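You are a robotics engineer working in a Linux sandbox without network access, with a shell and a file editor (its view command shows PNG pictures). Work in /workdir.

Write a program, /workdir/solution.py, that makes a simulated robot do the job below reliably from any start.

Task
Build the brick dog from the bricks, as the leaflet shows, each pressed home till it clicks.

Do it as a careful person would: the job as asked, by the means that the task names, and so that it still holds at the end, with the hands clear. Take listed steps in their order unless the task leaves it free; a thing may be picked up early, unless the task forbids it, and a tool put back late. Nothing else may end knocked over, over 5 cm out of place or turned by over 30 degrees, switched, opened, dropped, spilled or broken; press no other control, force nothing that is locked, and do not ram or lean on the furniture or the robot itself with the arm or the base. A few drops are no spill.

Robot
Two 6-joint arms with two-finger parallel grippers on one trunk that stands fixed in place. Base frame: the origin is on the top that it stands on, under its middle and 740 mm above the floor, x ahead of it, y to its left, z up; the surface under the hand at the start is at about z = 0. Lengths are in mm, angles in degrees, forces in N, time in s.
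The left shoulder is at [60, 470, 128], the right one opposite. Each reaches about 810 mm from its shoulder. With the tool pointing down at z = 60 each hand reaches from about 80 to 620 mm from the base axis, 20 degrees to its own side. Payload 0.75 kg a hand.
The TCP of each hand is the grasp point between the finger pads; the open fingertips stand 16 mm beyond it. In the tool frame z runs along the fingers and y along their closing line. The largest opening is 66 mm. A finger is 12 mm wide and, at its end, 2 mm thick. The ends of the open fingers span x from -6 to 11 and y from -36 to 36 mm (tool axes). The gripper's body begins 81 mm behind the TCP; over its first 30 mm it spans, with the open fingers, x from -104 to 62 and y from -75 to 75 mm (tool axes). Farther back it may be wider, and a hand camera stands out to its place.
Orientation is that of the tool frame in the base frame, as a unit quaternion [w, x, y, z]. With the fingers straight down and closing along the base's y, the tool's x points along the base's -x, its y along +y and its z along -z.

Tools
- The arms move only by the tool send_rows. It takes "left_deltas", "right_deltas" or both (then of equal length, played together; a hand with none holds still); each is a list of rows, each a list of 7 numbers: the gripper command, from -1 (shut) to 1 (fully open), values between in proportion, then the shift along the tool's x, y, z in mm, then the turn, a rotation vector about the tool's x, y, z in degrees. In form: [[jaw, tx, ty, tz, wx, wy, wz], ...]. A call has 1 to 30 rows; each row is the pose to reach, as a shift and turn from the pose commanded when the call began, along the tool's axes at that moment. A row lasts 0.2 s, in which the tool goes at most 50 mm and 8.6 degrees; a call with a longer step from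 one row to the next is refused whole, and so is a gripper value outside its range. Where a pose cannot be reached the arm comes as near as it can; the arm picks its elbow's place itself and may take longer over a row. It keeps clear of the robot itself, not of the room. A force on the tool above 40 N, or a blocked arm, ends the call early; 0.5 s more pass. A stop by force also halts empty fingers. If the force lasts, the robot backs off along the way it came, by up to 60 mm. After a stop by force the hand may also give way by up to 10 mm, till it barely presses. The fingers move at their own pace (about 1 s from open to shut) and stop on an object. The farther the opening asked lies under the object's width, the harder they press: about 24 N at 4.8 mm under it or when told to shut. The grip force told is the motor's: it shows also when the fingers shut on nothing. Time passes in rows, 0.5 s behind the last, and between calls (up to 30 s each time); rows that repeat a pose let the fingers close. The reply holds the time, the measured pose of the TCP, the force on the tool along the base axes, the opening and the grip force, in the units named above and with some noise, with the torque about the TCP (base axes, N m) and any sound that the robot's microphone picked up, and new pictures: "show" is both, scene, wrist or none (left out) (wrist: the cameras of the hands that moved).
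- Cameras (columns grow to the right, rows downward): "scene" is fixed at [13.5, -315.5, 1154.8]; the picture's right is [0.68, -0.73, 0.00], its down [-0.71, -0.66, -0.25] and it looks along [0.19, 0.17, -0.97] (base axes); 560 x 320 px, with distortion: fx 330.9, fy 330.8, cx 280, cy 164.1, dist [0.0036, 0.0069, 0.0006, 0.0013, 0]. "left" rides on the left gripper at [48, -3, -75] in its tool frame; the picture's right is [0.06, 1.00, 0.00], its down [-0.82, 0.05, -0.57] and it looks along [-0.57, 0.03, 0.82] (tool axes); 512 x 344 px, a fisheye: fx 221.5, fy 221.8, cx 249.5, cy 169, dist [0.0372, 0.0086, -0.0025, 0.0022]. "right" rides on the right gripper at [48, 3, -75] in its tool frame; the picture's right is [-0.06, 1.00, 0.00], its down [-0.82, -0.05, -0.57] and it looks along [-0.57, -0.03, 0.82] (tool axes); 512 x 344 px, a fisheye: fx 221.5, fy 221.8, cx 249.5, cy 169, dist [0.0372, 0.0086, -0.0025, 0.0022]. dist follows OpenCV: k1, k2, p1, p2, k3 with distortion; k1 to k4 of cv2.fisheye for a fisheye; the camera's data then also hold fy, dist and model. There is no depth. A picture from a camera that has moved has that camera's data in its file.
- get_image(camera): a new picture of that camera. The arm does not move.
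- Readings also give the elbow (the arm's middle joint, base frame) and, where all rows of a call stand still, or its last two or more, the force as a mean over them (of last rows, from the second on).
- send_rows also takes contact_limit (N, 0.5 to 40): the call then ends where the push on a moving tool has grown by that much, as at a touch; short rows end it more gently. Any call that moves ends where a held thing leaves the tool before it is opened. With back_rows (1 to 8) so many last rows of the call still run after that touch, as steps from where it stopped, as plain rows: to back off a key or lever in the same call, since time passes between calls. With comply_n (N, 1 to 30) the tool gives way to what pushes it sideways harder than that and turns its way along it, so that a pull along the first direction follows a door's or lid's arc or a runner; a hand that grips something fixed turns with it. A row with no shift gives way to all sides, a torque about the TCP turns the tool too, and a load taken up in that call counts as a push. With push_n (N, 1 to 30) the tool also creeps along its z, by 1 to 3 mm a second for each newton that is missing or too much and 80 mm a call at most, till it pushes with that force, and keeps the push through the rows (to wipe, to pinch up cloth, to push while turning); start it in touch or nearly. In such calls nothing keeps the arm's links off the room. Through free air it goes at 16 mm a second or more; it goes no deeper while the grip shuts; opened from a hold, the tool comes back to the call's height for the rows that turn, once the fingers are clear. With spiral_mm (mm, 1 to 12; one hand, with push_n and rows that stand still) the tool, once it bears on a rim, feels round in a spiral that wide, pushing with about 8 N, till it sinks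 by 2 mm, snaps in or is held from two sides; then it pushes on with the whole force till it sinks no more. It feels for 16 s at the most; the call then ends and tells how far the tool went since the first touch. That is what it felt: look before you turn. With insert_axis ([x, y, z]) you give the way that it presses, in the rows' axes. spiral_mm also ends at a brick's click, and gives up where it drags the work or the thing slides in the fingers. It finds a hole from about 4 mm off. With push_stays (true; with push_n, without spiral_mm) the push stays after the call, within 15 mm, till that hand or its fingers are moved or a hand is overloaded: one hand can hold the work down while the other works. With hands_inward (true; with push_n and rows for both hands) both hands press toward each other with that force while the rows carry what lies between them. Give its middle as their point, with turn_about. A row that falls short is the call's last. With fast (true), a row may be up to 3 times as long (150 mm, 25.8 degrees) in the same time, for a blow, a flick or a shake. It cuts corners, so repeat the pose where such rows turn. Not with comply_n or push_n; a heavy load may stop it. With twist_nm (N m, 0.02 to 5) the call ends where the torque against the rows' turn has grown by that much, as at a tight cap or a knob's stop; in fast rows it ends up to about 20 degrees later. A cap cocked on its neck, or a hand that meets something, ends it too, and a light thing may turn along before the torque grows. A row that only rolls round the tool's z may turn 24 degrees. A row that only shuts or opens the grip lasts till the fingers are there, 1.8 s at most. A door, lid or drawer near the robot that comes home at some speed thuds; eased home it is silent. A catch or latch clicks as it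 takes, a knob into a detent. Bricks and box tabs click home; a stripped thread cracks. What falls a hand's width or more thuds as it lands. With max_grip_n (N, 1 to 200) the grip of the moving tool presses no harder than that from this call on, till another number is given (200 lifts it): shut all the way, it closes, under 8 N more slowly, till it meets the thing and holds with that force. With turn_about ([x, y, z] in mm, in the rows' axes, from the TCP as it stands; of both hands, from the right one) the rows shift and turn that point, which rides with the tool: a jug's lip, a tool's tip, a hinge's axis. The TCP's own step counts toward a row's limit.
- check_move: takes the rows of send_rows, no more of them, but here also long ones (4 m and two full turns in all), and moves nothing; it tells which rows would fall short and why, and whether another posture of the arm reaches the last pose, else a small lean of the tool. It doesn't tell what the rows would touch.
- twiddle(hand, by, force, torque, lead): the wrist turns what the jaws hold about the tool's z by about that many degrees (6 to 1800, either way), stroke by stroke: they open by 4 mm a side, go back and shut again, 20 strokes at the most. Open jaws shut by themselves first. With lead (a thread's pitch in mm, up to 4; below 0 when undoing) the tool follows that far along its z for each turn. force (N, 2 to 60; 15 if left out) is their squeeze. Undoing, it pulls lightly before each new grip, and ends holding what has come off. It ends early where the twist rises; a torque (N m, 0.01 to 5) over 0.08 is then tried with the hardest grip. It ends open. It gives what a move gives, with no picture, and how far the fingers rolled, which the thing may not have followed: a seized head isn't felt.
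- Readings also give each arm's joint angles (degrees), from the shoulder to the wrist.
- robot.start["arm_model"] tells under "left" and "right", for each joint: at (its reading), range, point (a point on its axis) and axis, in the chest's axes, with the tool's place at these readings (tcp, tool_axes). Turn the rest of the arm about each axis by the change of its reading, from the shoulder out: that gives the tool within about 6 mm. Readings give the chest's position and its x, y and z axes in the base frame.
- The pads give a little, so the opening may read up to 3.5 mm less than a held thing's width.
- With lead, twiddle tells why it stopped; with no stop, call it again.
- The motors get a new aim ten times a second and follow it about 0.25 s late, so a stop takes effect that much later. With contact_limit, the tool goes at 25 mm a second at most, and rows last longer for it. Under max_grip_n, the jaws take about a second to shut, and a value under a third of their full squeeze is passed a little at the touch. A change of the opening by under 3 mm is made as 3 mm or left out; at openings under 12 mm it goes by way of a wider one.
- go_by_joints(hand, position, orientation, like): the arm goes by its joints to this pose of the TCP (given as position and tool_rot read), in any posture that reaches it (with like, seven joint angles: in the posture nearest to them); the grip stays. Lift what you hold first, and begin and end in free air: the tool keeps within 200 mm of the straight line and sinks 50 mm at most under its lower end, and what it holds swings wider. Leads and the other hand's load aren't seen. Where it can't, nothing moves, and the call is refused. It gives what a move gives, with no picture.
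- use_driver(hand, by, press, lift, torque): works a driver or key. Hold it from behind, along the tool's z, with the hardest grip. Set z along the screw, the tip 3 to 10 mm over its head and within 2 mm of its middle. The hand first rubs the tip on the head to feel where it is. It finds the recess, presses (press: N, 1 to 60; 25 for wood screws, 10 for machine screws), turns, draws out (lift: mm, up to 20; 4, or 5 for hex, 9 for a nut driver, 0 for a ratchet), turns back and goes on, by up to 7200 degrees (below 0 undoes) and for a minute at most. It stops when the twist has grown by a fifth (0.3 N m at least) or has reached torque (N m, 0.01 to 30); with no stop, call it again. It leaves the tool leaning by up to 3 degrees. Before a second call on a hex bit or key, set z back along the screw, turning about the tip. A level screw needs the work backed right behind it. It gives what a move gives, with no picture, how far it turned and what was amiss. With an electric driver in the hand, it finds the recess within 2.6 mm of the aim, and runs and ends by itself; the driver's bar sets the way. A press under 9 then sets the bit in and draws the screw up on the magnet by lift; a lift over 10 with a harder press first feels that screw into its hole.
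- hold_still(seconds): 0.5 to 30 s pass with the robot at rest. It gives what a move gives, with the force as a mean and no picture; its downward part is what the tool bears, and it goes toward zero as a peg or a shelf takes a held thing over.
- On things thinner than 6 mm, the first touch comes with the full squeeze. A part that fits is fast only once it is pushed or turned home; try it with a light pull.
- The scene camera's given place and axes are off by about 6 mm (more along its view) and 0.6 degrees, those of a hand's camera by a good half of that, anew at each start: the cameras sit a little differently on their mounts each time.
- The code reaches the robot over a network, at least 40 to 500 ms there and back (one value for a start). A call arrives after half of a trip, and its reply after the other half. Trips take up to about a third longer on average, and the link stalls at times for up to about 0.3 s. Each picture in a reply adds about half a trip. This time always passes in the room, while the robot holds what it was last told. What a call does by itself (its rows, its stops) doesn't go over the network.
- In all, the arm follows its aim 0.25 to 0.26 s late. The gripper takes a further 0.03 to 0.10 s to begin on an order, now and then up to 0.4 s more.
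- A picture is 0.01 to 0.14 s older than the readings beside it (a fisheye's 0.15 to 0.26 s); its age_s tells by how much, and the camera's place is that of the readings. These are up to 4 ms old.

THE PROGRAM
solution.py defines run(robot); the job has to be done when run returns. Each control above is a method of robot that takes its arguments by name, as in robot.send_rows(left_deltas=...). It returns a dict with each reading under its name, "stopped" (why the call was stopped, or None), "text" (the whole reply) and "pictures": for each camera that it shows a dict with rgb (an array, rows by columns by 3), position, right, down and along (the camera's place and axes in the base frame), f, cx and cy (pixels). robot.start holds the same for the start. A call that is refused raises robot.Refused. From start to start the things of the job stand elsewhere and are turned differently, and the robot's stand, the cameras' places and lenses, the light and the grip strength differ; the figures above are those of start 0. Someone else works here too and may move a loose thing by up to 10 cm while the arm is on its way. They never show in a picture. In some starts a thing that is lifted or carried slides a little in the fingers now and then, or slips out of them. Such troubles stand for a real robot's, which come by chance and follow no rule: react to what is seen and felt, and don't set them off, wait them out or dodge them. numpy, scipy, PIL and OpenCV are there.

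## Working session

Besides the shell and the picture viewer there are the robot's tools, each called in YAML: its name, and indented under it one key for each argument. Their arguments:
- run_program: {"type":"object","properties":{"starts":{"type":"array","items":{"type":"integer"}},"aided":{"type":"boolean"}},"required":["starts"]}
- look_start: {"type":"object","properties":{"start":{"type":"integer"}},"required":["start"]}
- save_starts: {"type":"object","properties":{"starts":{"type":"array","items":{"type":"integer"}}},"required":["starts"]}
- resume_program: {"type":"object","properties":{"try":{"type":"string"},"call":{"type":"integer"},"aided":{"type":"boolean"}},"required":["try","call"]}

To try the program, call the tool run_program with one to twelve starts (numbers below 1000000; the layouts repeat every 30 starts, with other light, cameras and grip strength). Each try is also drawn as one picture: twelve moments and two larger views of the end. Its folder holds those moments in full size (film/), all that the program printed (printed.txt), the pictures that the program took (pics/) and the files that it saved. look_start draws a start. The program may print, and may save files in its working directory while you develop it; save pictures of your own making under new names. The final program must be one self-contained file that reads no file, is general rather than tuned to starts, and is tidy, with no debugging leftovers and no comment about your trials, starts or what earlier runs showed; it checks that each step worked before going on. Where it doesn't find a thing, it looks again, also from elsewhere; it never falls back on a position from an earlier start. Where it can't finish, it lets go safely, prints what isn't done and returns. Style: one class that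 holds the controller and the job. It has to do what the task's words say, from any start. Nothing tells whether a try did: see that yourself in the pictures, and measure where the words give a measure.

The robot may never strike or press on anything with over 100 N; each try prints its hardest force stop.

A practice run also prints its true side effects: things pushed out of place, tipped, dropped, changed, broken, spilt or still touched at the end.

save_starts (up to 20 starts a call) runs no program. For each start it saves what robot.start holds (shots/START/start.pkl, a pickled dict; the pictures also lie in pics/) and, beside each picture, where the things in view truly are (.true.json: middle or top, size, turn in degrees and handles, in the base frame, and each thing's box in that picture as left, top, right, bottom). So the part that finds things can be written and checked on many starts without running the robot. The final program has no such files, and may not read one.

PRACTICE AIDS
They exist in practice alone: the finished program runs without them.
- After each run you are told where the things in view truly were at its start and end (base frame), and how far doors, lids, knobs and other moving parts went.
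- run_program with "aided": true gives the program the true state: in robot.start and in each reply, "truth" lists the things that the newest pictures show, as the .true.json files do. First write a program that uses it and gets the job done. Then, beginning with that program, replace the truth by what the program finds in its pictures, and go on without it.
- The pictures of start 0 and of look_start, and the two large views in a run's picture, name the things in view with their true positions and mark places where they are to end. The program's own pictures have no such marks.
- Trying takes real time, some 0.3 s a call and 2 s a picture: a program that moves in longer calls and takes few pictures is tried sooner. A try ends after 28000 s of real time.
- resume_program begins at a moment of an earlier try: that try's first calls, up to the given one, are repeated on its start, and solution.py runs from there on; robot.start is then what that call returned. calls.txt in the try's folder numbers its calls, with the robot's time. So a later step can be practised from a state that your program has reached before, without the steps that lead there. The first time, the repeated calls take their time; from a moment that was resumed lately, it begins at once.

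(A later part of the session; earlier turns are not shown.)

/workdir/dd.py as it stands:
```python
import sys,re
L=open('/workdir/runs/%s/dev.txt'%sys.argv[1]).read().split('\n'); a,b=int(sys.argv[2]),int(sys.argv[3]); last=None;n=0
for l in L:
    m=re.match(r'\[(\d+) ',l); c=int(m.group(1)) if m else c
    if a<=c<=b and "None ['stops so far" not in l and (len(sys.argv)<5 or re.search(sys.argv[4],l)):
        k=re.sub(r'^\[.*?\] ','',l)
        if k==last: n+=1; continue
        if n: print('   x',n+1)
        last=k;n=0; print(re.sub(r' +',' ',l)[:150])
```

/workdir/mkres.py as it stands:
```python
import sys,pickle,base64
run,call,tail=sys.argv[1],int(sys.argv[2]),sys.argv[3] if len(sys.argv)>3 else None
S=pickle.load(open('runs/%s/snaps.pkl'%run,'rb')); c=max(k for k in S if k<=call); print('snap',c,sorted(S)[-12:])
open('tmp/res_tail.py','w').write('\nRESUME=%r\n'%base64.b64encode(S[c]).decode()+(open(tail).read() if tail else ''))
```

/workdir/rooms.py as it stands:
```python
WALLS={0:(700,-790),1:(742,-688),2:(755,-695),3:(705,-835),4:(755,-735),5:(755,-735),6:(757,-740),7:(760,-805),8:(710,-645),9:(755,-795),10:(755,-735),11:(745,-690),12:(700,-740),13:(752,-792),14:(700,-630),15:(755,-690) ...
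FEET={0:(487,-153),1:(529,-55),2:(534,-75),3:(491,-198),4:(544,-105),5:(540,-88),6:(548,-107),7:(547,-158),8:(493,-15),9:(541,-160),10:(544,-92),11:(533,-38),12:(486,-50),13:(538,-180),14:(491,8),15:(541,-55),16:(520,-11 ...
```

```bash
cd /workdir; export OMP_NUM_THREADS=1 OPENBLAS_NUM_THREADS=1; cat runs/044_start102/dev.txt | cut -c1-520
```

```text
[1230 2160] VIEW 0 35 [('white one-by-two brick', [80.0, -120.0, 114.0], 1, [102.0, 126.0]), ('white two-by-four brick', [182.0, -138.0, 101.0], 0, [90.0, 113.0]), ('orange two-by-four brick', [166.0, -135.0, 121.0], 0, [109.0, 133.0]), ('black round plate', [198.0, -141.0, 114.0], 0, [109.0, 120.0])]
[1231 2164] VIEW 30 35 [('white one-by-two brick', [80.0, -120.0, 114.0], 1, [102.0, 126.0]), ('white two-by-four brick', [182.0, -138.0, 101.0], 0, [90.0, 113.0]), ('orange two-by-four brick', [166.0, -135.0, 121.0], 0, [109.0, 133.0]), ('black round plate', [198.0, -141.0, 114.0], 0, [109.0, 120.0])]
[1232 2168] VIEW 60 35 [('white one-by-two brick', [80.0, -120.0, 114.0], 1, [102.0, 126.0]), ('white two-by-four brick', [182.0, -138.0, 101.0], 0, [90.0, 113.0]), ('orange two-by-four brick', [166.0, -135.0, 121.0], 0, [109.0, 133.0]), ('black round plate', [198.0, -141.0, 114.0], 0, [109.0, 120.0])]
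[1233 2172] VIEW 90 50 [('white one-by-two brick', [80.0, -120.0, 114.0], 1, [102.0, 126.0]), ('white two-by-four brick', [182.0, -138.0, 101.0], 0, [90.0, 113.0]), ('orange two-by-four brick', [166.0, -135.0, 121.0], 0, [109.0, 133.0]), ('black round plate', [198.0, -141.0, 114.0], 0, [109.0, 120.0])]
[1234 2176] VIEW 120 35 [('white one-by-two brick', [80.0, -120.0, 114.0], 1, [102.0, 126.0]), ('white two-by-four brick', [182.0, -138.0, 101.0], 0, [90.0, 113.0]), ('orange two-by-four brick', [166.0, -135.0, 121.0], 0, [109.0, 133.0]), ('black round plate', [198.0, -141.0, 114.0], 0, [109.0, 120.0])]
[1235 2180] VIEW 150 35 [('white one-by-two brick', [80.0, -120.0, 114.0], 1, [102.0, 126.0]), ('white two-by-four brick', [182.0, -138.0, 101.0], 0, [90.0, 113.0]), ('orange two-by-four brick', [166.0, -135.0, 121.0], 0, [109.0, 133.0]), ('black round plate', [198.0, -141.0, 114.0], 0, [109.0, 120.0])]
[1236 2184] VIEW 180 35 [('white one-by-two brick', [80.0, -120.0, 114.0], 1, [102.0, 126.0]), ('white two-by-four brick', [182.0, -138.0, 101.0], 0, [90.0, 113.0]), ('orange two-by-four brick', [166.0, -135.0, 121.0], 0, [109.0, 133.0]), ('black round plate', [198.0, -141.0, 114.0], 0, [109.0, 120.0]), ('orange two-by-two brick', [166.0, -135.0, 140.0], 0, [128.0, 152.0])]
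[1237 2187] VIEW 210 35 [('white one-by-two brick', [80.0, -120.0, 114.0], 1, [102.0, 126.0]), ('white two-by-four brick', [182.0, -138.0, 101.0], 0, [90.0, 113.0]), ('orange two-by-four brick', [166.0, -135.0, 121.0], 0, [109.0, 133.0]), ('black round plate', [198.0, -141.0, 114.0], 0, [109.0, 120.0])]
[1238 2191] VIEW 240 35 [('white one-by-two brick', [80.0, -120.0, 114.0], 1, [102.0, 126.0]), ('white two-by-four brick', [182.0, -138.0, 101.0], 0, [90.0, 113.0]), ('orange two-by-four brick', [166.0, -135.0, 121.0], 0, [109.0, 133.0]), ('black round plate', [198.0, -141.0, 114.0], 0, [109.0, 120.0])]
[1241 2207] VIEW 270 35 [('white one-by-two brick', [80.0, -120.0, 114.0], 1, [102.0, 126.0]), ('white two-by-four brick', [182.0, -138.0, 101.0], 0, [90.0, 113.0]), ('orange two-by-four brick', [166.0, -135.0, 121.0], 0, [109.0, 133.0]), ('black round plate', [198.0, -141.0, 114.0], 0, [109.0, 120.0])]
[1243 2216] TOP PRESS 16 standing [-0.01 -0.34  0.78 -0.75  0.91 -0.19]
[1253 2244] POKE 16
[1256 2246]   press 7/0.4 9/0.7 click 1/0.7
[1258 2254] VIEW 0 35 [('white one-by-two brick', [80.0, -120.0, 114.0], 1, [102.0, 126.0]), ('white two-by-four brick', [182.0, -138.0, 101.0], 0, [90.0, 113.0]), ('orange two-by-four brick', [166.0, -135.0, 121.0], 0, [109.0, 133.0]), ('black round plate', [198.0, -141.0, 114.0], 0, [109.0, 120.0])]
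[1259 2258] VIEW 30 35 [('white one-by-two brick', [80.0, -120.0, 114.0], 1, [102.0, 126.0]), ('white two-by-four brick', [182.0, -138.0, 101.0], 0, [90.0, 113.0]), ('orange two-by-four brick', [166.0, -135.0, 121.0], 0, [109.0, 133.0]), ('black round plate', [198.0, -141.0, 114.0], 0, [109.0, 120.0])]
[1260 2262] VIEW 60 35 [('white one-by-two brick', [80.0, -120.0, 114.0], 1, [102.0, 126.0]), ('white two-by-four brick', [182.0, -138.0, 101.0], 0, [90.0, 113.0]), ('orange two-by-four brick', [166.0, -135.0, 121.0], 0, [109.0, 133.0]), ('black round plate', [198.0, -141.0, 114.0], 0, [109.0, 120.0])]
[1261 2266] VIEW 90 50 [('white one-by-two brick', [80.0, -120.0, 114.0], 1, [102.0, 126.0]), ('white two-by-four brick', [182.0, -138.0, 101.0], 0, [90.0, 113.0]), ('orange two-by-four brick', [166.0, -135.0, 121.0], 0, [109.0, 133.0]), ('black round plate', [198.0, -141.0, 114.0], 0, [109.0, 120.0])]
[1262 2270] VIEW 120 35 [('white one-by-two brick', [80.0, -120.0, 114.0], 1, [102.0, 126.0]), ('white two-by-four brick', [182.0, -138.0, 101.0], 0, [90.0, 113.0]), ('orange two-by-four brick', [166.0, -135.0, 121.0], 0, [109.0, 133.0]), ('black round plate', [198.0, -141.0, 114.0], 0, [109.0, 120.0])]
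[1263 2273] VIEW 150 35 [('white one-by-two brick', [80.0, -120.0, 114.0], 1, [102.0, 126.0]), ('white two-by-four brick', [182.0, -138.0, 101.0], 0, [90.0, 113.0]), ('orange two-by-four brick', [166.0, -135.0, 121.0], 0, [109.0, 133.0]), ('black round plate', [198.0, -141.0, 114.0], 0, [109.0, 120.0])]
[1264 2277] VIEW 180 35 [('white one-by-two brick', [80.0, -120.0, 114.0], 1, [102.0, 126.0]), ('white two-by-four brick', [182.0, -138.0, 101.0], 0, [90.0, 113.0]), ('orange two-by-four brick', [166.0, -135.0, 121.0], 0, [109.0, 133.0]), ('black round plate', [198.0, -141.0, 114.0], 0, [109.0, 120.0])]
[1265 2281] VIEW 210 35 [('white one-by-two brick', [80.0, -120.0, 114.0], 1, [102.0, 126.0]), ('white two-by-four brick', [182.0, -138.0, 101.0], 0, [90.0, 113.0]), ('orange two-by-four brick', [166.0, -135.0, 121.0], 0, [109.0, 133.0]), ('black round plate', [198.0, -141.0, 114.0], 0, [109.0, 120.0])]
[1266 2284] VIEW 240 35 [('white one-by-two brick', [80.0, -120.0, 114.0], 1, [102.0, 126.0]), ('white two-by-four brick', [182.0, -138.0, 101.0], 0, [90.0, 113.0]), ('orange two-by-four brick', [166.0, -135.0, 121.0], 0, [109.0, 133.0]), ('black round plate', [198.0, -141.0, 114.0], 0, [109.0, 120.0])]
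[1269 2300] VIEW 270 35 [('white one-by-two brick', [80.0, -120.0, 114.0], 1, [102.0, 126.0]), ('white two-by-four brick', [182.0, -138.0, 101.0], 0, [90.0, 113.0]), ('orange two-by-four brick', [166.0, -135.0, 121.0], 0, [109.0, 133.0]), ('black round plate', [198.0, -141.0, 114.0], 0, [109.0, 120.0])]
```

```bash
cd /workdir
grep -HE "DONE.*pushes ([3-9]|1[0-9]) " runs/*/dev.txt | cut -c1-140; echo; for d in runs/04[123]_*; do p=$(grep -E "reply" $d/dev.txt | grep -o "pop" | wc -l); c=$(grep -oE "clicks [0-9]+" $d/printed.txt | cut -d' ' -f2); echo "$d clicks $c pops $p net $((c-p))"; done | awk '$NF!=18'; echo; grep -hE "DONE.*pops [1-9]" runs/04[123]*/dev.txt | cut -c1-100
```

```text
runs/039_start59/dev.txt:[494 1254] DONE 12 white 1x2 pushes 4 pops 0 asks 30
runs/039_start80/dev.txt:[708 1842] DONE 16 black slope pushes 3 pops 1 asks 0
runs/039_start80/dev.txt:[709 1844] DONE 16 black slope pushes 4 pops 1 asks 0
runs/043_start102/dev.txt:[1244 2179] DONE 17 black slope pushes 6 pops 1 asks 330

runs/041_start67 clicks 18 pops 2 net 16
runs/041_start70 clicks 11 pops 0 net 11
runs/041_start71 clicks 9 pops 0 net 9
runs/043_start102 clicks 19 pops 2 net 17

[489 991] DONE 14 black round pushes 1 pops 1 asks 38
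[625 1303] DONE 17 black slope pushes 2 pops 1 asks 38
[591 1245] DONE 16 black slope pushes 1 pops 1 asks 20
[653 1372] DONE 17 black slope pushes 2 pops 1 asks 20
[650 1639] DONE 16 black slope pushes 1 pops 1 asks 28
[1070 2483] DONE 16 black slope pushes 1 pops 1 asks 124
[626 1213] DONE 16 black slope pushes 1 pops 1 asks 53
[865 1835] DONE 17 black slope pushes 1 pops 1 asks 243
[662 1414] DONE 17 black slope pushes 1 pops 1 asks 62
[347 840] DONE 8 orange 2x2 pushes 1 pops 1 asks 16
[654 1510] DONE 17 black slope pushes 2 pops 1 asks 48
[752 1490] DONE 17 black slope pushes 1 pops 1 asks 112
[135 293] DONE 3 orange 2x2 pushes 1 pops 1 asks 9
[739 1342] DONE 8 orange 2x2 pushes 1 pops 1 asks 226
[1244 2179] DONE 17 black slope pushes 6 pops 1 asks 330
[568 1347] DONE 16 black slope pushes 2 pops 1 asks 8
[616 1471] DONE 17 black slope pushes 0 pops 1 asks 8
[523 1204] DONE 13 orange 2x4 pushes 1 pops 1 asks 36
[630 1487] DONE 16 black slope pushes 1 pops 1 asks 36
```

```bash
cd /workdir; cat src/g0.py; sed -n 1,60p mock.py
```

```text
# The hand's shape, obstacles and grasps

TIP = np.array([3.0, 0.0, 16.0])
BODY_BOXES = (((-35, 35), (-78, 78), (-110, -68)), ((35, 64), (-14, 14), (-100, -62)),
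              ((-118, -30), (-28, 28), (-160, -85)), ((-40, 40), (-40, 40), (-245, -110)))
LEAFLET_LEAN, POLE, RAIL_HEIGHT, RAIL_DEPTH = 21.0, 27.0, 182.0, 68.0

def jaw_for(width):
    return float(np.clip(2 * width / OPENING - 1, -1, 1))

def down(x, y, z, yaw):
    return pose((x, y, z), turn(z=yaw) @ DOWN)

def raised(T, lift):
    return pose((0, 0, lift)) @ T

def turned_about(T, pivot, rotation):
    return pose(pivot, rotation) @ pose(-np.asarray(pivot)) @ T

def box_surface(spans, spacing):
    axes = [np.linspace(low, high, int((high - low) / spacing) + 2) for low, high in spans]
    points = np.stack(np.meshgrid(*axes), -1).reshape(-1, 3)
    return points[np.isclose(points[..., None], np.array(spans)).any((1, 2))]

@lru_cache(None)
def brick_points(kind):
    s = shape(kind)
    return s.corners if s.form == 'round' else box_surface([*np.c_[-s.half, s.half], (0, s.height)], 11)

@lru_cache(None)
def hand_parts():
    corners = np.array(FINGER_HULLS[0])
    tip, root = corners[[0, 1, 3, 2]], corners[[5, 4, 7, 6]]
    rims = [tip + (root - tip) * s for s in np.linspace(0, 1.1, 13) ** 1.5]
    finger = np.vstack([rim + (np.roll(rim, 1, 0) - rim) * s for rim in rims for s in (0, 1 / 3, 2 / 3)])
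    return finger, np.vstack([box_surface(spans, 22) for spans in BODY_BOXES])

def hand_points(width):
    finger, body = hand_parts()
    finger = finger + [0, width / 2, 0]
    return np.vstack([finger, finger * [1, -1, 1], body])

def solid(place, half, top, rounding=0.0):
    """An upright box with rounded sides that reaches down without end."""
    return Record(back=inverse(place), half=np.array(half, float), top=top, rounding=rounding)

TABLE = solid(UPRIGHT, (3000, 3000), -1)

def part_solids(s, place):
    if place[2, 2] < 0.99:
        points = apply(place, hull_points(s.kind))
        centre, size, yaw = cv2.minAreaRect(points[:, :2].astype(np.float32))
        return [solid(flat(*centre, 0, yaw), np.array(size) / 2, points[:, 2].max())]
    rounding = s.half[0] if s.form == 'round' else 0.0
    studs = solid(place @ pose(s.studs.mean(0)), np.ptp(s.studs[:, :2], axis=0) / 2 + STUD_RADIUS, STUD_HEIGHT, STUD_RADIUS)
    return [solid(place, s.half, s.height, rounding), studs]

def leaflet_solid(x, y_from, y_to):
    foot = pose((x - 3, (y_from + y_to) / 2, 0), turn(y=LEAFLET_LEAN))
    return solid(foot @ pose((100, 0, 0)), (100, (y_to - y_from) / 2 + 5), 300)

def wall_solids(x, y):
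    """The walls beyond the table's corner, each with its rail that juts out over the table."""
    faces = [pose((x, y, RAIL_HEIGHT), turn(z=yaw) @ turn(y=-90)) for yaw in (0, -90)]
    return [body for face in faces for body in (solid(face, (3000, 3000), 25), solid(face, (35, 3000), RAIL_DEPTH))]

def distances(solids, points):
    """Signed distance from each solid to each point."""
    back = np.array([s.back for s in solids])
    rounding, top = np.array([[s.rounding, s.top] for s in solids]).T[..., None]
    local = points @ back[:, :3, :3].transpose(0, 2, 1) + back[:, None, :3, 3]
    x, y = np.moveaxis(np.abs(local[..., :2]) - np.array([s.half for s in solids])[:, None], -1, 0) + rounding
    side = np.hypot(np.maximum(x, 0), np.maximum(y, 0)) + np.minimum(np.maximum(x, y), 0) - rounding
    above = local[..., 2] - top
    return np.hypot(np.maximum(side, 0), np.maximum(above, 0)) + np.minimum(np.maximum(side, above), 0)

def rooms(solids, tool, points):
    """Room between each solid and points that ride on the tool; those far from the fingertips need more."""
    return (distances(solids, apply(tool, points)) - 0.05 * np.clip(TIP[2] - points[:, 2], 0, 120)).min(1)

def clearance(solids, tool, points):
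    return float(rooms(solids, tool, points).min())

@lru_cache(None)
def grasps(kind):
    """Ways to hold an upright brick, the most upright first. Only from the level ones can it be set on studs.
    Fingers that close askew turn the brick into line."""
    s, ways = shape(kind), []
    skews = (0,) if s.form == 'round' else (0, 24, -24, 40, -40)
    for yaw, skew in product(range(0, 360, 15 if s.form == 'round' else 90), skews):
        across = 1 if yaw % 180 == 0 or s.form == 'round' else 0
        width, by_lip = 2 * s.half[across], s.form == 'slope' and across == 0
        side = SLOPE_LIP if by_lip else s.height
        span = (width + 14 * abs(np.sin(np.radians(skew)))) / np.cos(np.radians(skew))
        if span > 55 or (abs(skew) > 30 and s.half[1 - across] < 1.4 * s.half[across]):
            continue
        for pitch, roll in product(range(-48, 49, 8), (0, 5, -5, 10, -10)):
            dip = 5.6 * abs(np.sin(np.radians(pitch))) + width / 2 * abs(np.sin(np.radians(roll)))
            height = 7.5 + 0.5 * dip if side == BRICK else 2.0 + 0.7 * dip
            if height > side - (2.2 if roll else 1.4):
                continue
            nearer = np.clip((abs(pitch) - 24) / 3, 0, s.half[1 - across] - 7.9) * np.sign(pitch) * (s.form == 'box')
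            centre = pose((-5.5 * across * (s.form == 'slope'), 0, height + 3)) @ down(0, 0, 0, yaw) @ pose((-nearer, 0, 0))
            tool, held = (centre @ pose(rotation=turn(z=-k * skew) @ turn(y=pitch) @ turn(x=k * roll)) @ pose(3 * UP - TIP)
                          for k in (1, 0))
            cost = (pitch / 12) ** 2 + abs(roll) * 0.8 + (skew / 9) ** 2 + 8 * by_lip + (not 20 < width < 40) + 0.5 * (yaw % 90 != 0)
            ways.append(Record(tool=tool, held=held, width=width, span=span, cost=cost, key=(yaw, skew, pitch, roll),
                               level=roll == skew == 0 and abs(pitch) < 36 and not by_lip))
    return sorted(ways, key=lambda way: way.cost)

def is_level(grip):
    """Whether a brick sits in the fingers so that it can be set on studs."""
    return grip[2, 2] < -0.79 and abs(grip[1, 2]) < 0.07

def landing_cost(kind, up, drop=0.0):
    """How far from upright a brick ends that is let go over the table with this direction of its own pointing up.
    One that lands on its side with energy to spare may roll on to its studs."""
    s = shape(kind)
    normals, points = s.planes[:, :3], hull_points(kind) - mass_centre(kind)
    heights = (points @ normals.T).max(0)
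    downs = -unit(up + 0.25 * np.vstack([np.eye(3), -np.eye(3)]))
    faces = (downs @ normals.T / heights).argmax(1)
    cost, height = 10 * (1 + normals[faces, 2]), heights[faces]
    spare, barrier = drop - (points @ up).min() - height, np.hypot(height, s.height - mass_centre(kind)[2]) - height
    return float(np.mean(cost + (cost > 1) * (20 - cost) * np.clip((spare + 0.1) / barrier / 3, 0, 0.8)))

def best_release(kind, grip, width, most=81):
    """The pose over the table in which to let go of a held brick so that it ends as near upright as the hand allows."""
    hand, options = apply(inverse(grip), hand_points(width + 10)), []
    margins = 0.05 * np.clip(TIP[2] - hand_points(width + 10)[:, 2], 0, 120) - 0.5
    if (hand[:, 2] - margins).min() > -1:
        return Record(lie=UPRIGHT, cost=0.0)
    for pitch, roll in [(p, 0) for p in range(-most, most + 1, 3)] + [(0, r) for r in range(-60, 61, 6) if r]:
        lie = resting(kind, DOWN @ turn(y=pitch, x=roll) @ grip[:3, :3])
        drop = max(0, (margins - apply(lie, hand)[:, 2]).max())
        cost = landing_cost(kind, lie[2, :3], drop) + (drop / 12) ** 2 + (pitch / 70) ** 2 + (roll / 40) ** 2
        options.append(Record(lie=raised(lie, drop), cost=cost))
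    return min(options, key=lambda option: option.cost)

@lru_cache(64)
def righting_grasps(kind, up):
    """Ways to hold a brick that has fallen over; first those from which the hand can turn it farthest back."""
    s, points, up, ways = shape(kind), hull_points(kind), unit(np.array(up)), []
    axes = {'box': np.eye(3), 'slope': np.eye(3)[1:], 'round': np.vstack([np.c_[COMPASS[:12], np.zeros(12)], UP])}[s.form]
    middle = np.array([-6.5 if s.form == 'slope' else 0, 0, s.height / 2])
    for (index, axis), sign, pitch, aside in product(enumerate(axes), (1, -1), range(-48, 49, 8), (0, 1)[:1 + (s.form == 'box')]):
        along = points @ axis
        if np.ptp(along) > 50 or abs(axis @ up) > (0.14 if s.form == 'round' and not axis[2] else 0.5):
            continue
        across, ahead = sign * axis, -unit(up - (up @ axis) * axis)
        forth = np.cross(across, ahead)
        rotation = np.c_[forth, across, ahead] @ turn(y=pitch)
        centre = middle + axis * ((along.min() + along.max()) / 2 - middle @ axis)
        centre = centre - forth * aside * np.sign(pitch) * np.clip(np.ptp(points @ forth) / 2 - 9, 0, 20)
        lowest = (points @ up).min() + 2 + 4 * abs(np.sin(np.radians(pitch)))
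        centre = centre + up * max(0, lowest - (centre + 3 * rotation[:, 2]) @ up)
        tool = pose(centre, rotation) @ pose(3 * UP - TIP)
        cost = best_release(kind, inverse(tool), np.ptp(along)).cost + (pitch / 40) ** 2 + 0.3 * aside
        ways.append(Record(tool=tool, held=tool, width=np.ptp(along), span=np.ptp(along) + 2, cost=2 * cost, level=False,
                           key=(index, sign, pitch, aside)))
    return sorted(ways, key=lambda way: way.cost)
"""kinematic mock: planner logic only"""
from dev import *
from core import *
from rooms import *
import sys,traceback
from multiprocessing import Pool
class Refused(Exception): pass
class Mock(BrickDog):
    def __init__(self,i,seed):
        self.out=[]; self.rng=np.random.default_rng(seed*100+i); self.seed=seed; self.calls=0; self.worst=(99,''); self.asks=0; self.puts=0
        super().__init__(Record(start=load(i),Refused=Refused))
        for k,c,y in truth(i):
            if k=='base': self.dog=self.new_thing('base',flat(c[0],c[1],0,y))
            else: self.add(k,flat(c[0],c[1],0,y))
        x,y=FEET[i%30]; self.feet=[(x,y-213,y+213)]; self.walls=wall_solids(*WALLS[i%30])
        for need in [s.kind for s in self.steps]:
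            if sum(t.kind==need for t in self.loose)<sum(s.kind==need for s in self.steps):
                t=self.add(need,flat(300,-100,0,0)); self.shove(t,260,18)
        if seed:
            for t in self.rng.choice(len(self.loose),4): self.shove(self.loose[t],100,5)
            if seed>1: self.shove(self.dog,100,5)
        for a in self.arms: self.state[a.slots]=self.rng.normal(0,ARM_SPREAD*.6); a.exact=True
        self.dog_seen=True
    def add(self,k,P):
        t=self.new_thing(k,P); t.known=True; t.detail=1; self.loose.append(t); return t
    def shove(self,t,r,gap):
        P=self.place_of(t)
        for _ in range(300):
            Q=pose((*self.rng.uniform(-r,r,2)*.75,0))@P@flat(0,0,0,self.rng.uniform(-30,30))
            S=[b for o in self.loose+[self.dog] if o is not t for b in self.solids_of(o)]+self.fixtures()[1:]
            d=min(np.linalg.norm((Q[:3,3]-a.chain.shoulder)[:2]) for a in self.arms)
            if distances(S,apply(Q,brick_points(t.kind))).min()>gap and Q[0,3]>60 and 122<d<(560 if t is self.dog else 620): self.set_place(t,Q); return
    def say(self,*a): self.out.append(' '.join(map(str,a)))
    def report(self,t): self.say('SETBACK',len(self.dog.parts)-1,t)
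    def play(self,arm,path,show=False):
        self.calls+=1; who=[f.name for f in traceback.extract_stack()[-4:-1]]
        if 'go' in who:
            S,P=self.obstacles(),self.load_points(arm)
            c=min(distances(S,apply(self.tool(arm,q-resting_lead(arm.chain,q)),P)).min() for q in path)
            if c<self.worst[0]: self.worst=(round(float(c),1),len(self.dog.parts)-1)
        e=min(self.elbow_room(arm,q) for q in path)
        if e<-8: self.say('ELBOW',who[-2:],round(e))
        m=min(self.spare(arm,q) for q in path)
        if m<-3: self.say('BODY',who[-2:],round(m))
        arm.command=path[-1].copy(); arm.parked=False
        arm.q=arm.command-resting_lead(arm.chain,arm.command,-1)
        arm.reading=forward(arm.chain,arm.q)[0]
        if arm.jaw>-.99: arm.width=(arm.jaw+1)*33
        elif not arm.held: arm.width=self.way.width-1
        return True
    def plan_pick(self,things,step=None):
        p=super().plan_pick(things,step); self.way=p.way; return p
    def spare(self,arm,q):
        T=forward(arm.chain,q)[0]; inward=(arm.chain.shoulder-T[:3,3])*[1,1,0]; r=np.linalg.norm(inward); u=inward/r
        if r>215: return 99
        off=np.degrees(np.arcsin(min(1,abs(T[:3,1]@u)))); pitch=np.degrees(np.arcsin(T[:3,2]@u))
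        tab=np.array([[[200,160,120,112,108],[200,160,140,128,124],[205,168,160,148,140],[215,185,175,165,160]],[[170,124,124,124,128],[175,140,136,136,140],[185,156,148,144,144],[200,170,165,160,160]],[[160,120,124,124,120],[165,132,132,132,132],[175,140,140,140,140],[190,160,160,160,160]]],float)
        from scipy.interpolate import interpn
        return r-interpn(([12,60,95],[0,25,45,90],[-24,0,16,32,48]),tab,np.clip([T[2,3],off,pitch],[12,0,-24],[95,90,48]))[0]
    def allowed(self,arm,T,heights=(0,)):
```

```bash
cd /workdir; python dd.py 039_start59 420 500 | cut -c1-200; cat runs/039_start59/printed.txt; python dd.py 039_start80 640 720 | cut -c1-200;  cat runs/039_start80/printed.txt; python dd.py 043_start112 560 620 | cut -c1-200; sed -n 60,140p mock.py
```

```text
[423 1120] lying aside 0.77 above 5.91 [-0.4 -0.63 5.91 0.41 0.32 0.27] F 2.3 n 7 m 0.52 0.49
[431 1131] press 5/2.8 12/2.8 18/2.9 23/2.9 28/3.1 28/3.2 37/3.3 -1/3.1
[432 1131] lying aside 0.83 above 3.22 [-0.39 -0.68 3.22 -0.28 0.1 0.59] F -0.7 n 7 m 0.53 0.50
[437 1143] TOP PRESS 12 standing [-0.52 0.86 3.93 -1.37 -0.28 0.02]
[449 1164] reply ['stopped in row 2 (right hand): the force on the tool passed its limit at 40 N (the readings are from after the stop); the commanded
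[449 1164] press 10/0.0 13/0.1 17/0.1 25/0.2 30/0.2 32/0.3 40/0.3 0/-0.0
[453 1171] TOP PRESS 12 standing [-0.59 1.12 4.18 -1.28 -0.57 -0.09]
[464 1192] STRAY True [ -4.5 -5.2 -22.9 -2.75 2.42 0.02] press
[464 1192] press 12/0.1 20/0.1 18/0.2 22/0.2 30/0.2 39/0.3 -5/-22.6
[468 1199] TOP PRESS 12 standing [-0.65 1.09 4.32 -1.4 -0.53 0.02]
[480 1223] reply ['stopped in row 1 (right hand): the force on the tool passed its limit at 40 N (the readings are from after the stop); the commanded
[481 1224] press 9/-0.0 14/0.1 18/0.1 26/0.2 29/0.2 37/0.2 1/-0.1 -4/-0.2
[485 1231] TOP PRESS 12 standing [-0.42 1.09 3.66 -1.24 -0.46 0.3 ]
[493 1252] press 7/2.7 click 1/2.7
[494 1254] DONE 12 white 1x2 pushes 4 pops 0 asks 30
[494 1254] plan orange 2x4 [123.57 -21.05 33.15] right cost 0.0/0.0 (0, 0, 0, 0) 
The dog is built, and every piece has been pressed home.
parts 18 joints 18 sounds 22 t 1856.2 cpu 96
[642 1704] press 0/0.1 4/0.2 2/0.8 5/1.0 8/2.1 8/3.8 -4/4.0
[643 1704] lying aside 0.28 above -0.32 [ 0.23 -0.13 -0.26 -0.69 -0.41 -0.23] F -4.1 n 5 m 0.47 0.56
[646 1714] TOP PRESS 16 standing [ 0.16 0.08 -0.62 -0.38 0.3 -0.61]
[649 1723] reply ['heard: click']
[653 1736] reply ['heard: pop']
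[661 1748] reply ['stopped in row 1 (right hand): the force on the tool passed its limit at 40 N (the readings are from after the stop); the commanded
[662 1749] press 7/0.1 13/0.2 22/0.2 30/0.2 36/0.2 2/0.0 -2/-0.4
[666 1756] TOP PRESS 16 standing [ 0.04 -0.07 0.02 -0.24 -0.04 -0.27]
[677 1775] press 11/0.0 15/0.1 21/0.1 27/0.2 30/0.2 40/0.2 2/0.0
[681 1781] TOP PRESS 15 standing [-0.08 0.08 0.11 0.39 -0.07 -0.04]
[693 1804] reply ['stopped in row 1 (right hand): the force on the tool passed its limit at 41 N (the readings are from after the stop); the commanded
[694 1805] press 13/-0.0 14/0.1 22/0.1 24/0.1 28/0.2 36/0.2 1/-0.0 -1/-0.5
[698 1811] TOP PRESS 16 standing [ 0.11 0.02 -0.14 -0.18 -0.02 -0.34]
[704 1830] reply ['heard: click']
[708 1842] DONE 16 black slope pushes 3 pops 1 asks 0
[709 1844] DONE 16 black slope pushes 4 pops 1 asks 0
[709 1844] plan black slope [296.46 1.87 -33.44] right cost 0.1/0.0 (180, 0, 0, 0) 
[718 1871] grip 0.47 172 [ 0.31 -0.07 -0.25 0.34 1.94 0. ]
The dog is built, and every piece has been pressed home.
parts 18 joints 18 sounds 20 t 1914.6 cpu 90
[562 1318] press 13/1.6 15/4.2 14/4.1 16/4.2 click -3/4.4
[564 1322] DONE 14 black round pushes 0 pops 0 asks 36
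[564 1322] plan orange 2x2 [ 488.85 -372.59 -15.17] right cost 2.9/1.8 (0, 0, -16, 0) 
[580 1371] lying aside 1.52 above 3.92 [ 1.25 -0.85 3.92 -0.14 0.06 -0.07] F 3.7 n 4 m 0.67 0.59
[581 1373] lying aside 1.34 above 8.32 [-0.82 1.01 8.32 0.23 0.54 0.17] F -5.6 n 4 m 0.67 0.58
[583 1379] lying aside 0.33 above 2.97 [ 0.3 -0.05 2.97 -0.54 0.06 -0.16] F -2.8 n 1 m 0.67 0.58
[586 1383] press 8/0.0 5/3.3 click 8/3.5
[588 1387] DONE 15 orange 2x2 pushes 0 pops 0 asks 36
[588 1387] plan black slope [291.56 189.84 101.93] left cost 0.8/0.4 (180, 0, -8, 0) 
[596 1410] grip 0.47 165 [ 0.15 0.05 -1.06 -0.07 2.43 -0.07]
[597 1415] grip 0.40 164 [ 0.07 0.16 0.33 -0.14 1.24 -0.18]
[598 1419] grip 0.39 162 [-0.05 -0.03 -0.09 -0.04 -0.02 -0.08]
[600 1424] grip 0.44 162 [ 0.55 0.19 -0.72 -0.15 0.49 -0.07]
[606 1444] grip 0.43 162 [-0.39 -0.07 0.48 -0.07 -0.1 0.03]
[606 1444] lying aside 0.32 above 5.07 [ 0.3 -0.04 5.01 -0.12 0.42 -0.17] F -2.5 n 5 m 0.43 0.39
[613 1450] reply ['heard: pop, click']
[614 1452] press 2/0.5 1/3.5 8/5.3 7/5.6 18/5.6 18/5.6 20/6.5 pop, click 3/6.4
[617 1460] TOP PRESS 15 standing [-0.1 -1.85 2.94 1.83 -0.19 -0.22]
    def allowed(self,arm,T,heights=(0,)):
        inward=(arm.chain.shoulder-T[:3,3])*[1,1,0]
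        for h in heights if np.linalg.norm(inward)<215 else ():
            self.asks+=1; q=self.joints_for(arm,pose(3*unit(inward))@self.over(arm,T,h))
            if q is None or self.spare(arm,q)<0: return False
        return True
    def look(self,arm): return None
    def synchronise(self,arm): arm.exact=True
    def scan(self,arm):
        for t in self.loose: t.fresh=True
        self.dog_seen=True
    def sight(self,*a): return True
    def spot_dog(self,*a): self.dog.seen=self.place_of(self.dog); return True
    def check_grip(self,arm,view):
        if self.seed and self.rng.random()<.1: arm.grip=turned_about(arm.grip,TIP-3*UP,turn(y=self.rng.normal(0,3)))
    def touch_down(self,arm,target,beside=None):
        goal=self.joints_for(arm,target,arm.q)
        if goal is None: raise Setback('the site is out of reach')
        self.play(arm,[goal+resting_lead(arm.chain,goal,-1)])
    def press(self,arm,above,first,most,gently=False):
        if most>30 or self.rng.random()<.6:
            if most<30 or self.rng.random()<.7: self.joints+=1; self.clicks+=1
            if gently and self.rng.random()<.5: self.joints-=1; self.pops+=1
        else: self.play(arm,[arm.command+[0,.0,0,0,0,0]])
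        return 28
    def standing(self,arm,step): self.spot_dog(); return Record(aside=0,above=0,gap=UPRIGHT)
    def take_stock(self,arm,site,looseness=1):
        l=super().take_stock(arm,site); l.above=min(l.above,.5); l.aside=0; return l
    def put_down(self,arm,step): self.puts+=1; super().put_down(arm,step)
    def hunt(self): f=self.fallen; self.fallen=None; self.say('HUNT',f.kind); self.add(f.kind,flat(*f.point,0))
    def find_dog(self,arms=None): self.dog_seen=True
    def work(self):
        try: self.build(); self.clear_away()
        except Exception as e: self.say('FAILED',traceback.format_exc()[-600:] if not isinstance(e,Defeat) else e)
def one(a):
    t=time.process_time(); J=Mock(*a); J.work(); o=[]
    for l in J.out:
        if o and o[-1][0]==l: o[-1][1]+=1
        else: o.append([l,1])
    return '%s puts %d asks %d worst %s cpu %.0f %s'%(a,J.puts,J.asks,J.worst,time.process_time()-t,'; '.join('%s x%d'%tuple(x) for x in o)[-700:])
if __name__=='__main__':
    for o in Pool(2).imap(one,[(i,s) for s in eval(sys.argv[2]) for i in eval(sys.argv[1])]): print(o.replace('\n',' ')[:230],flush=True)
```

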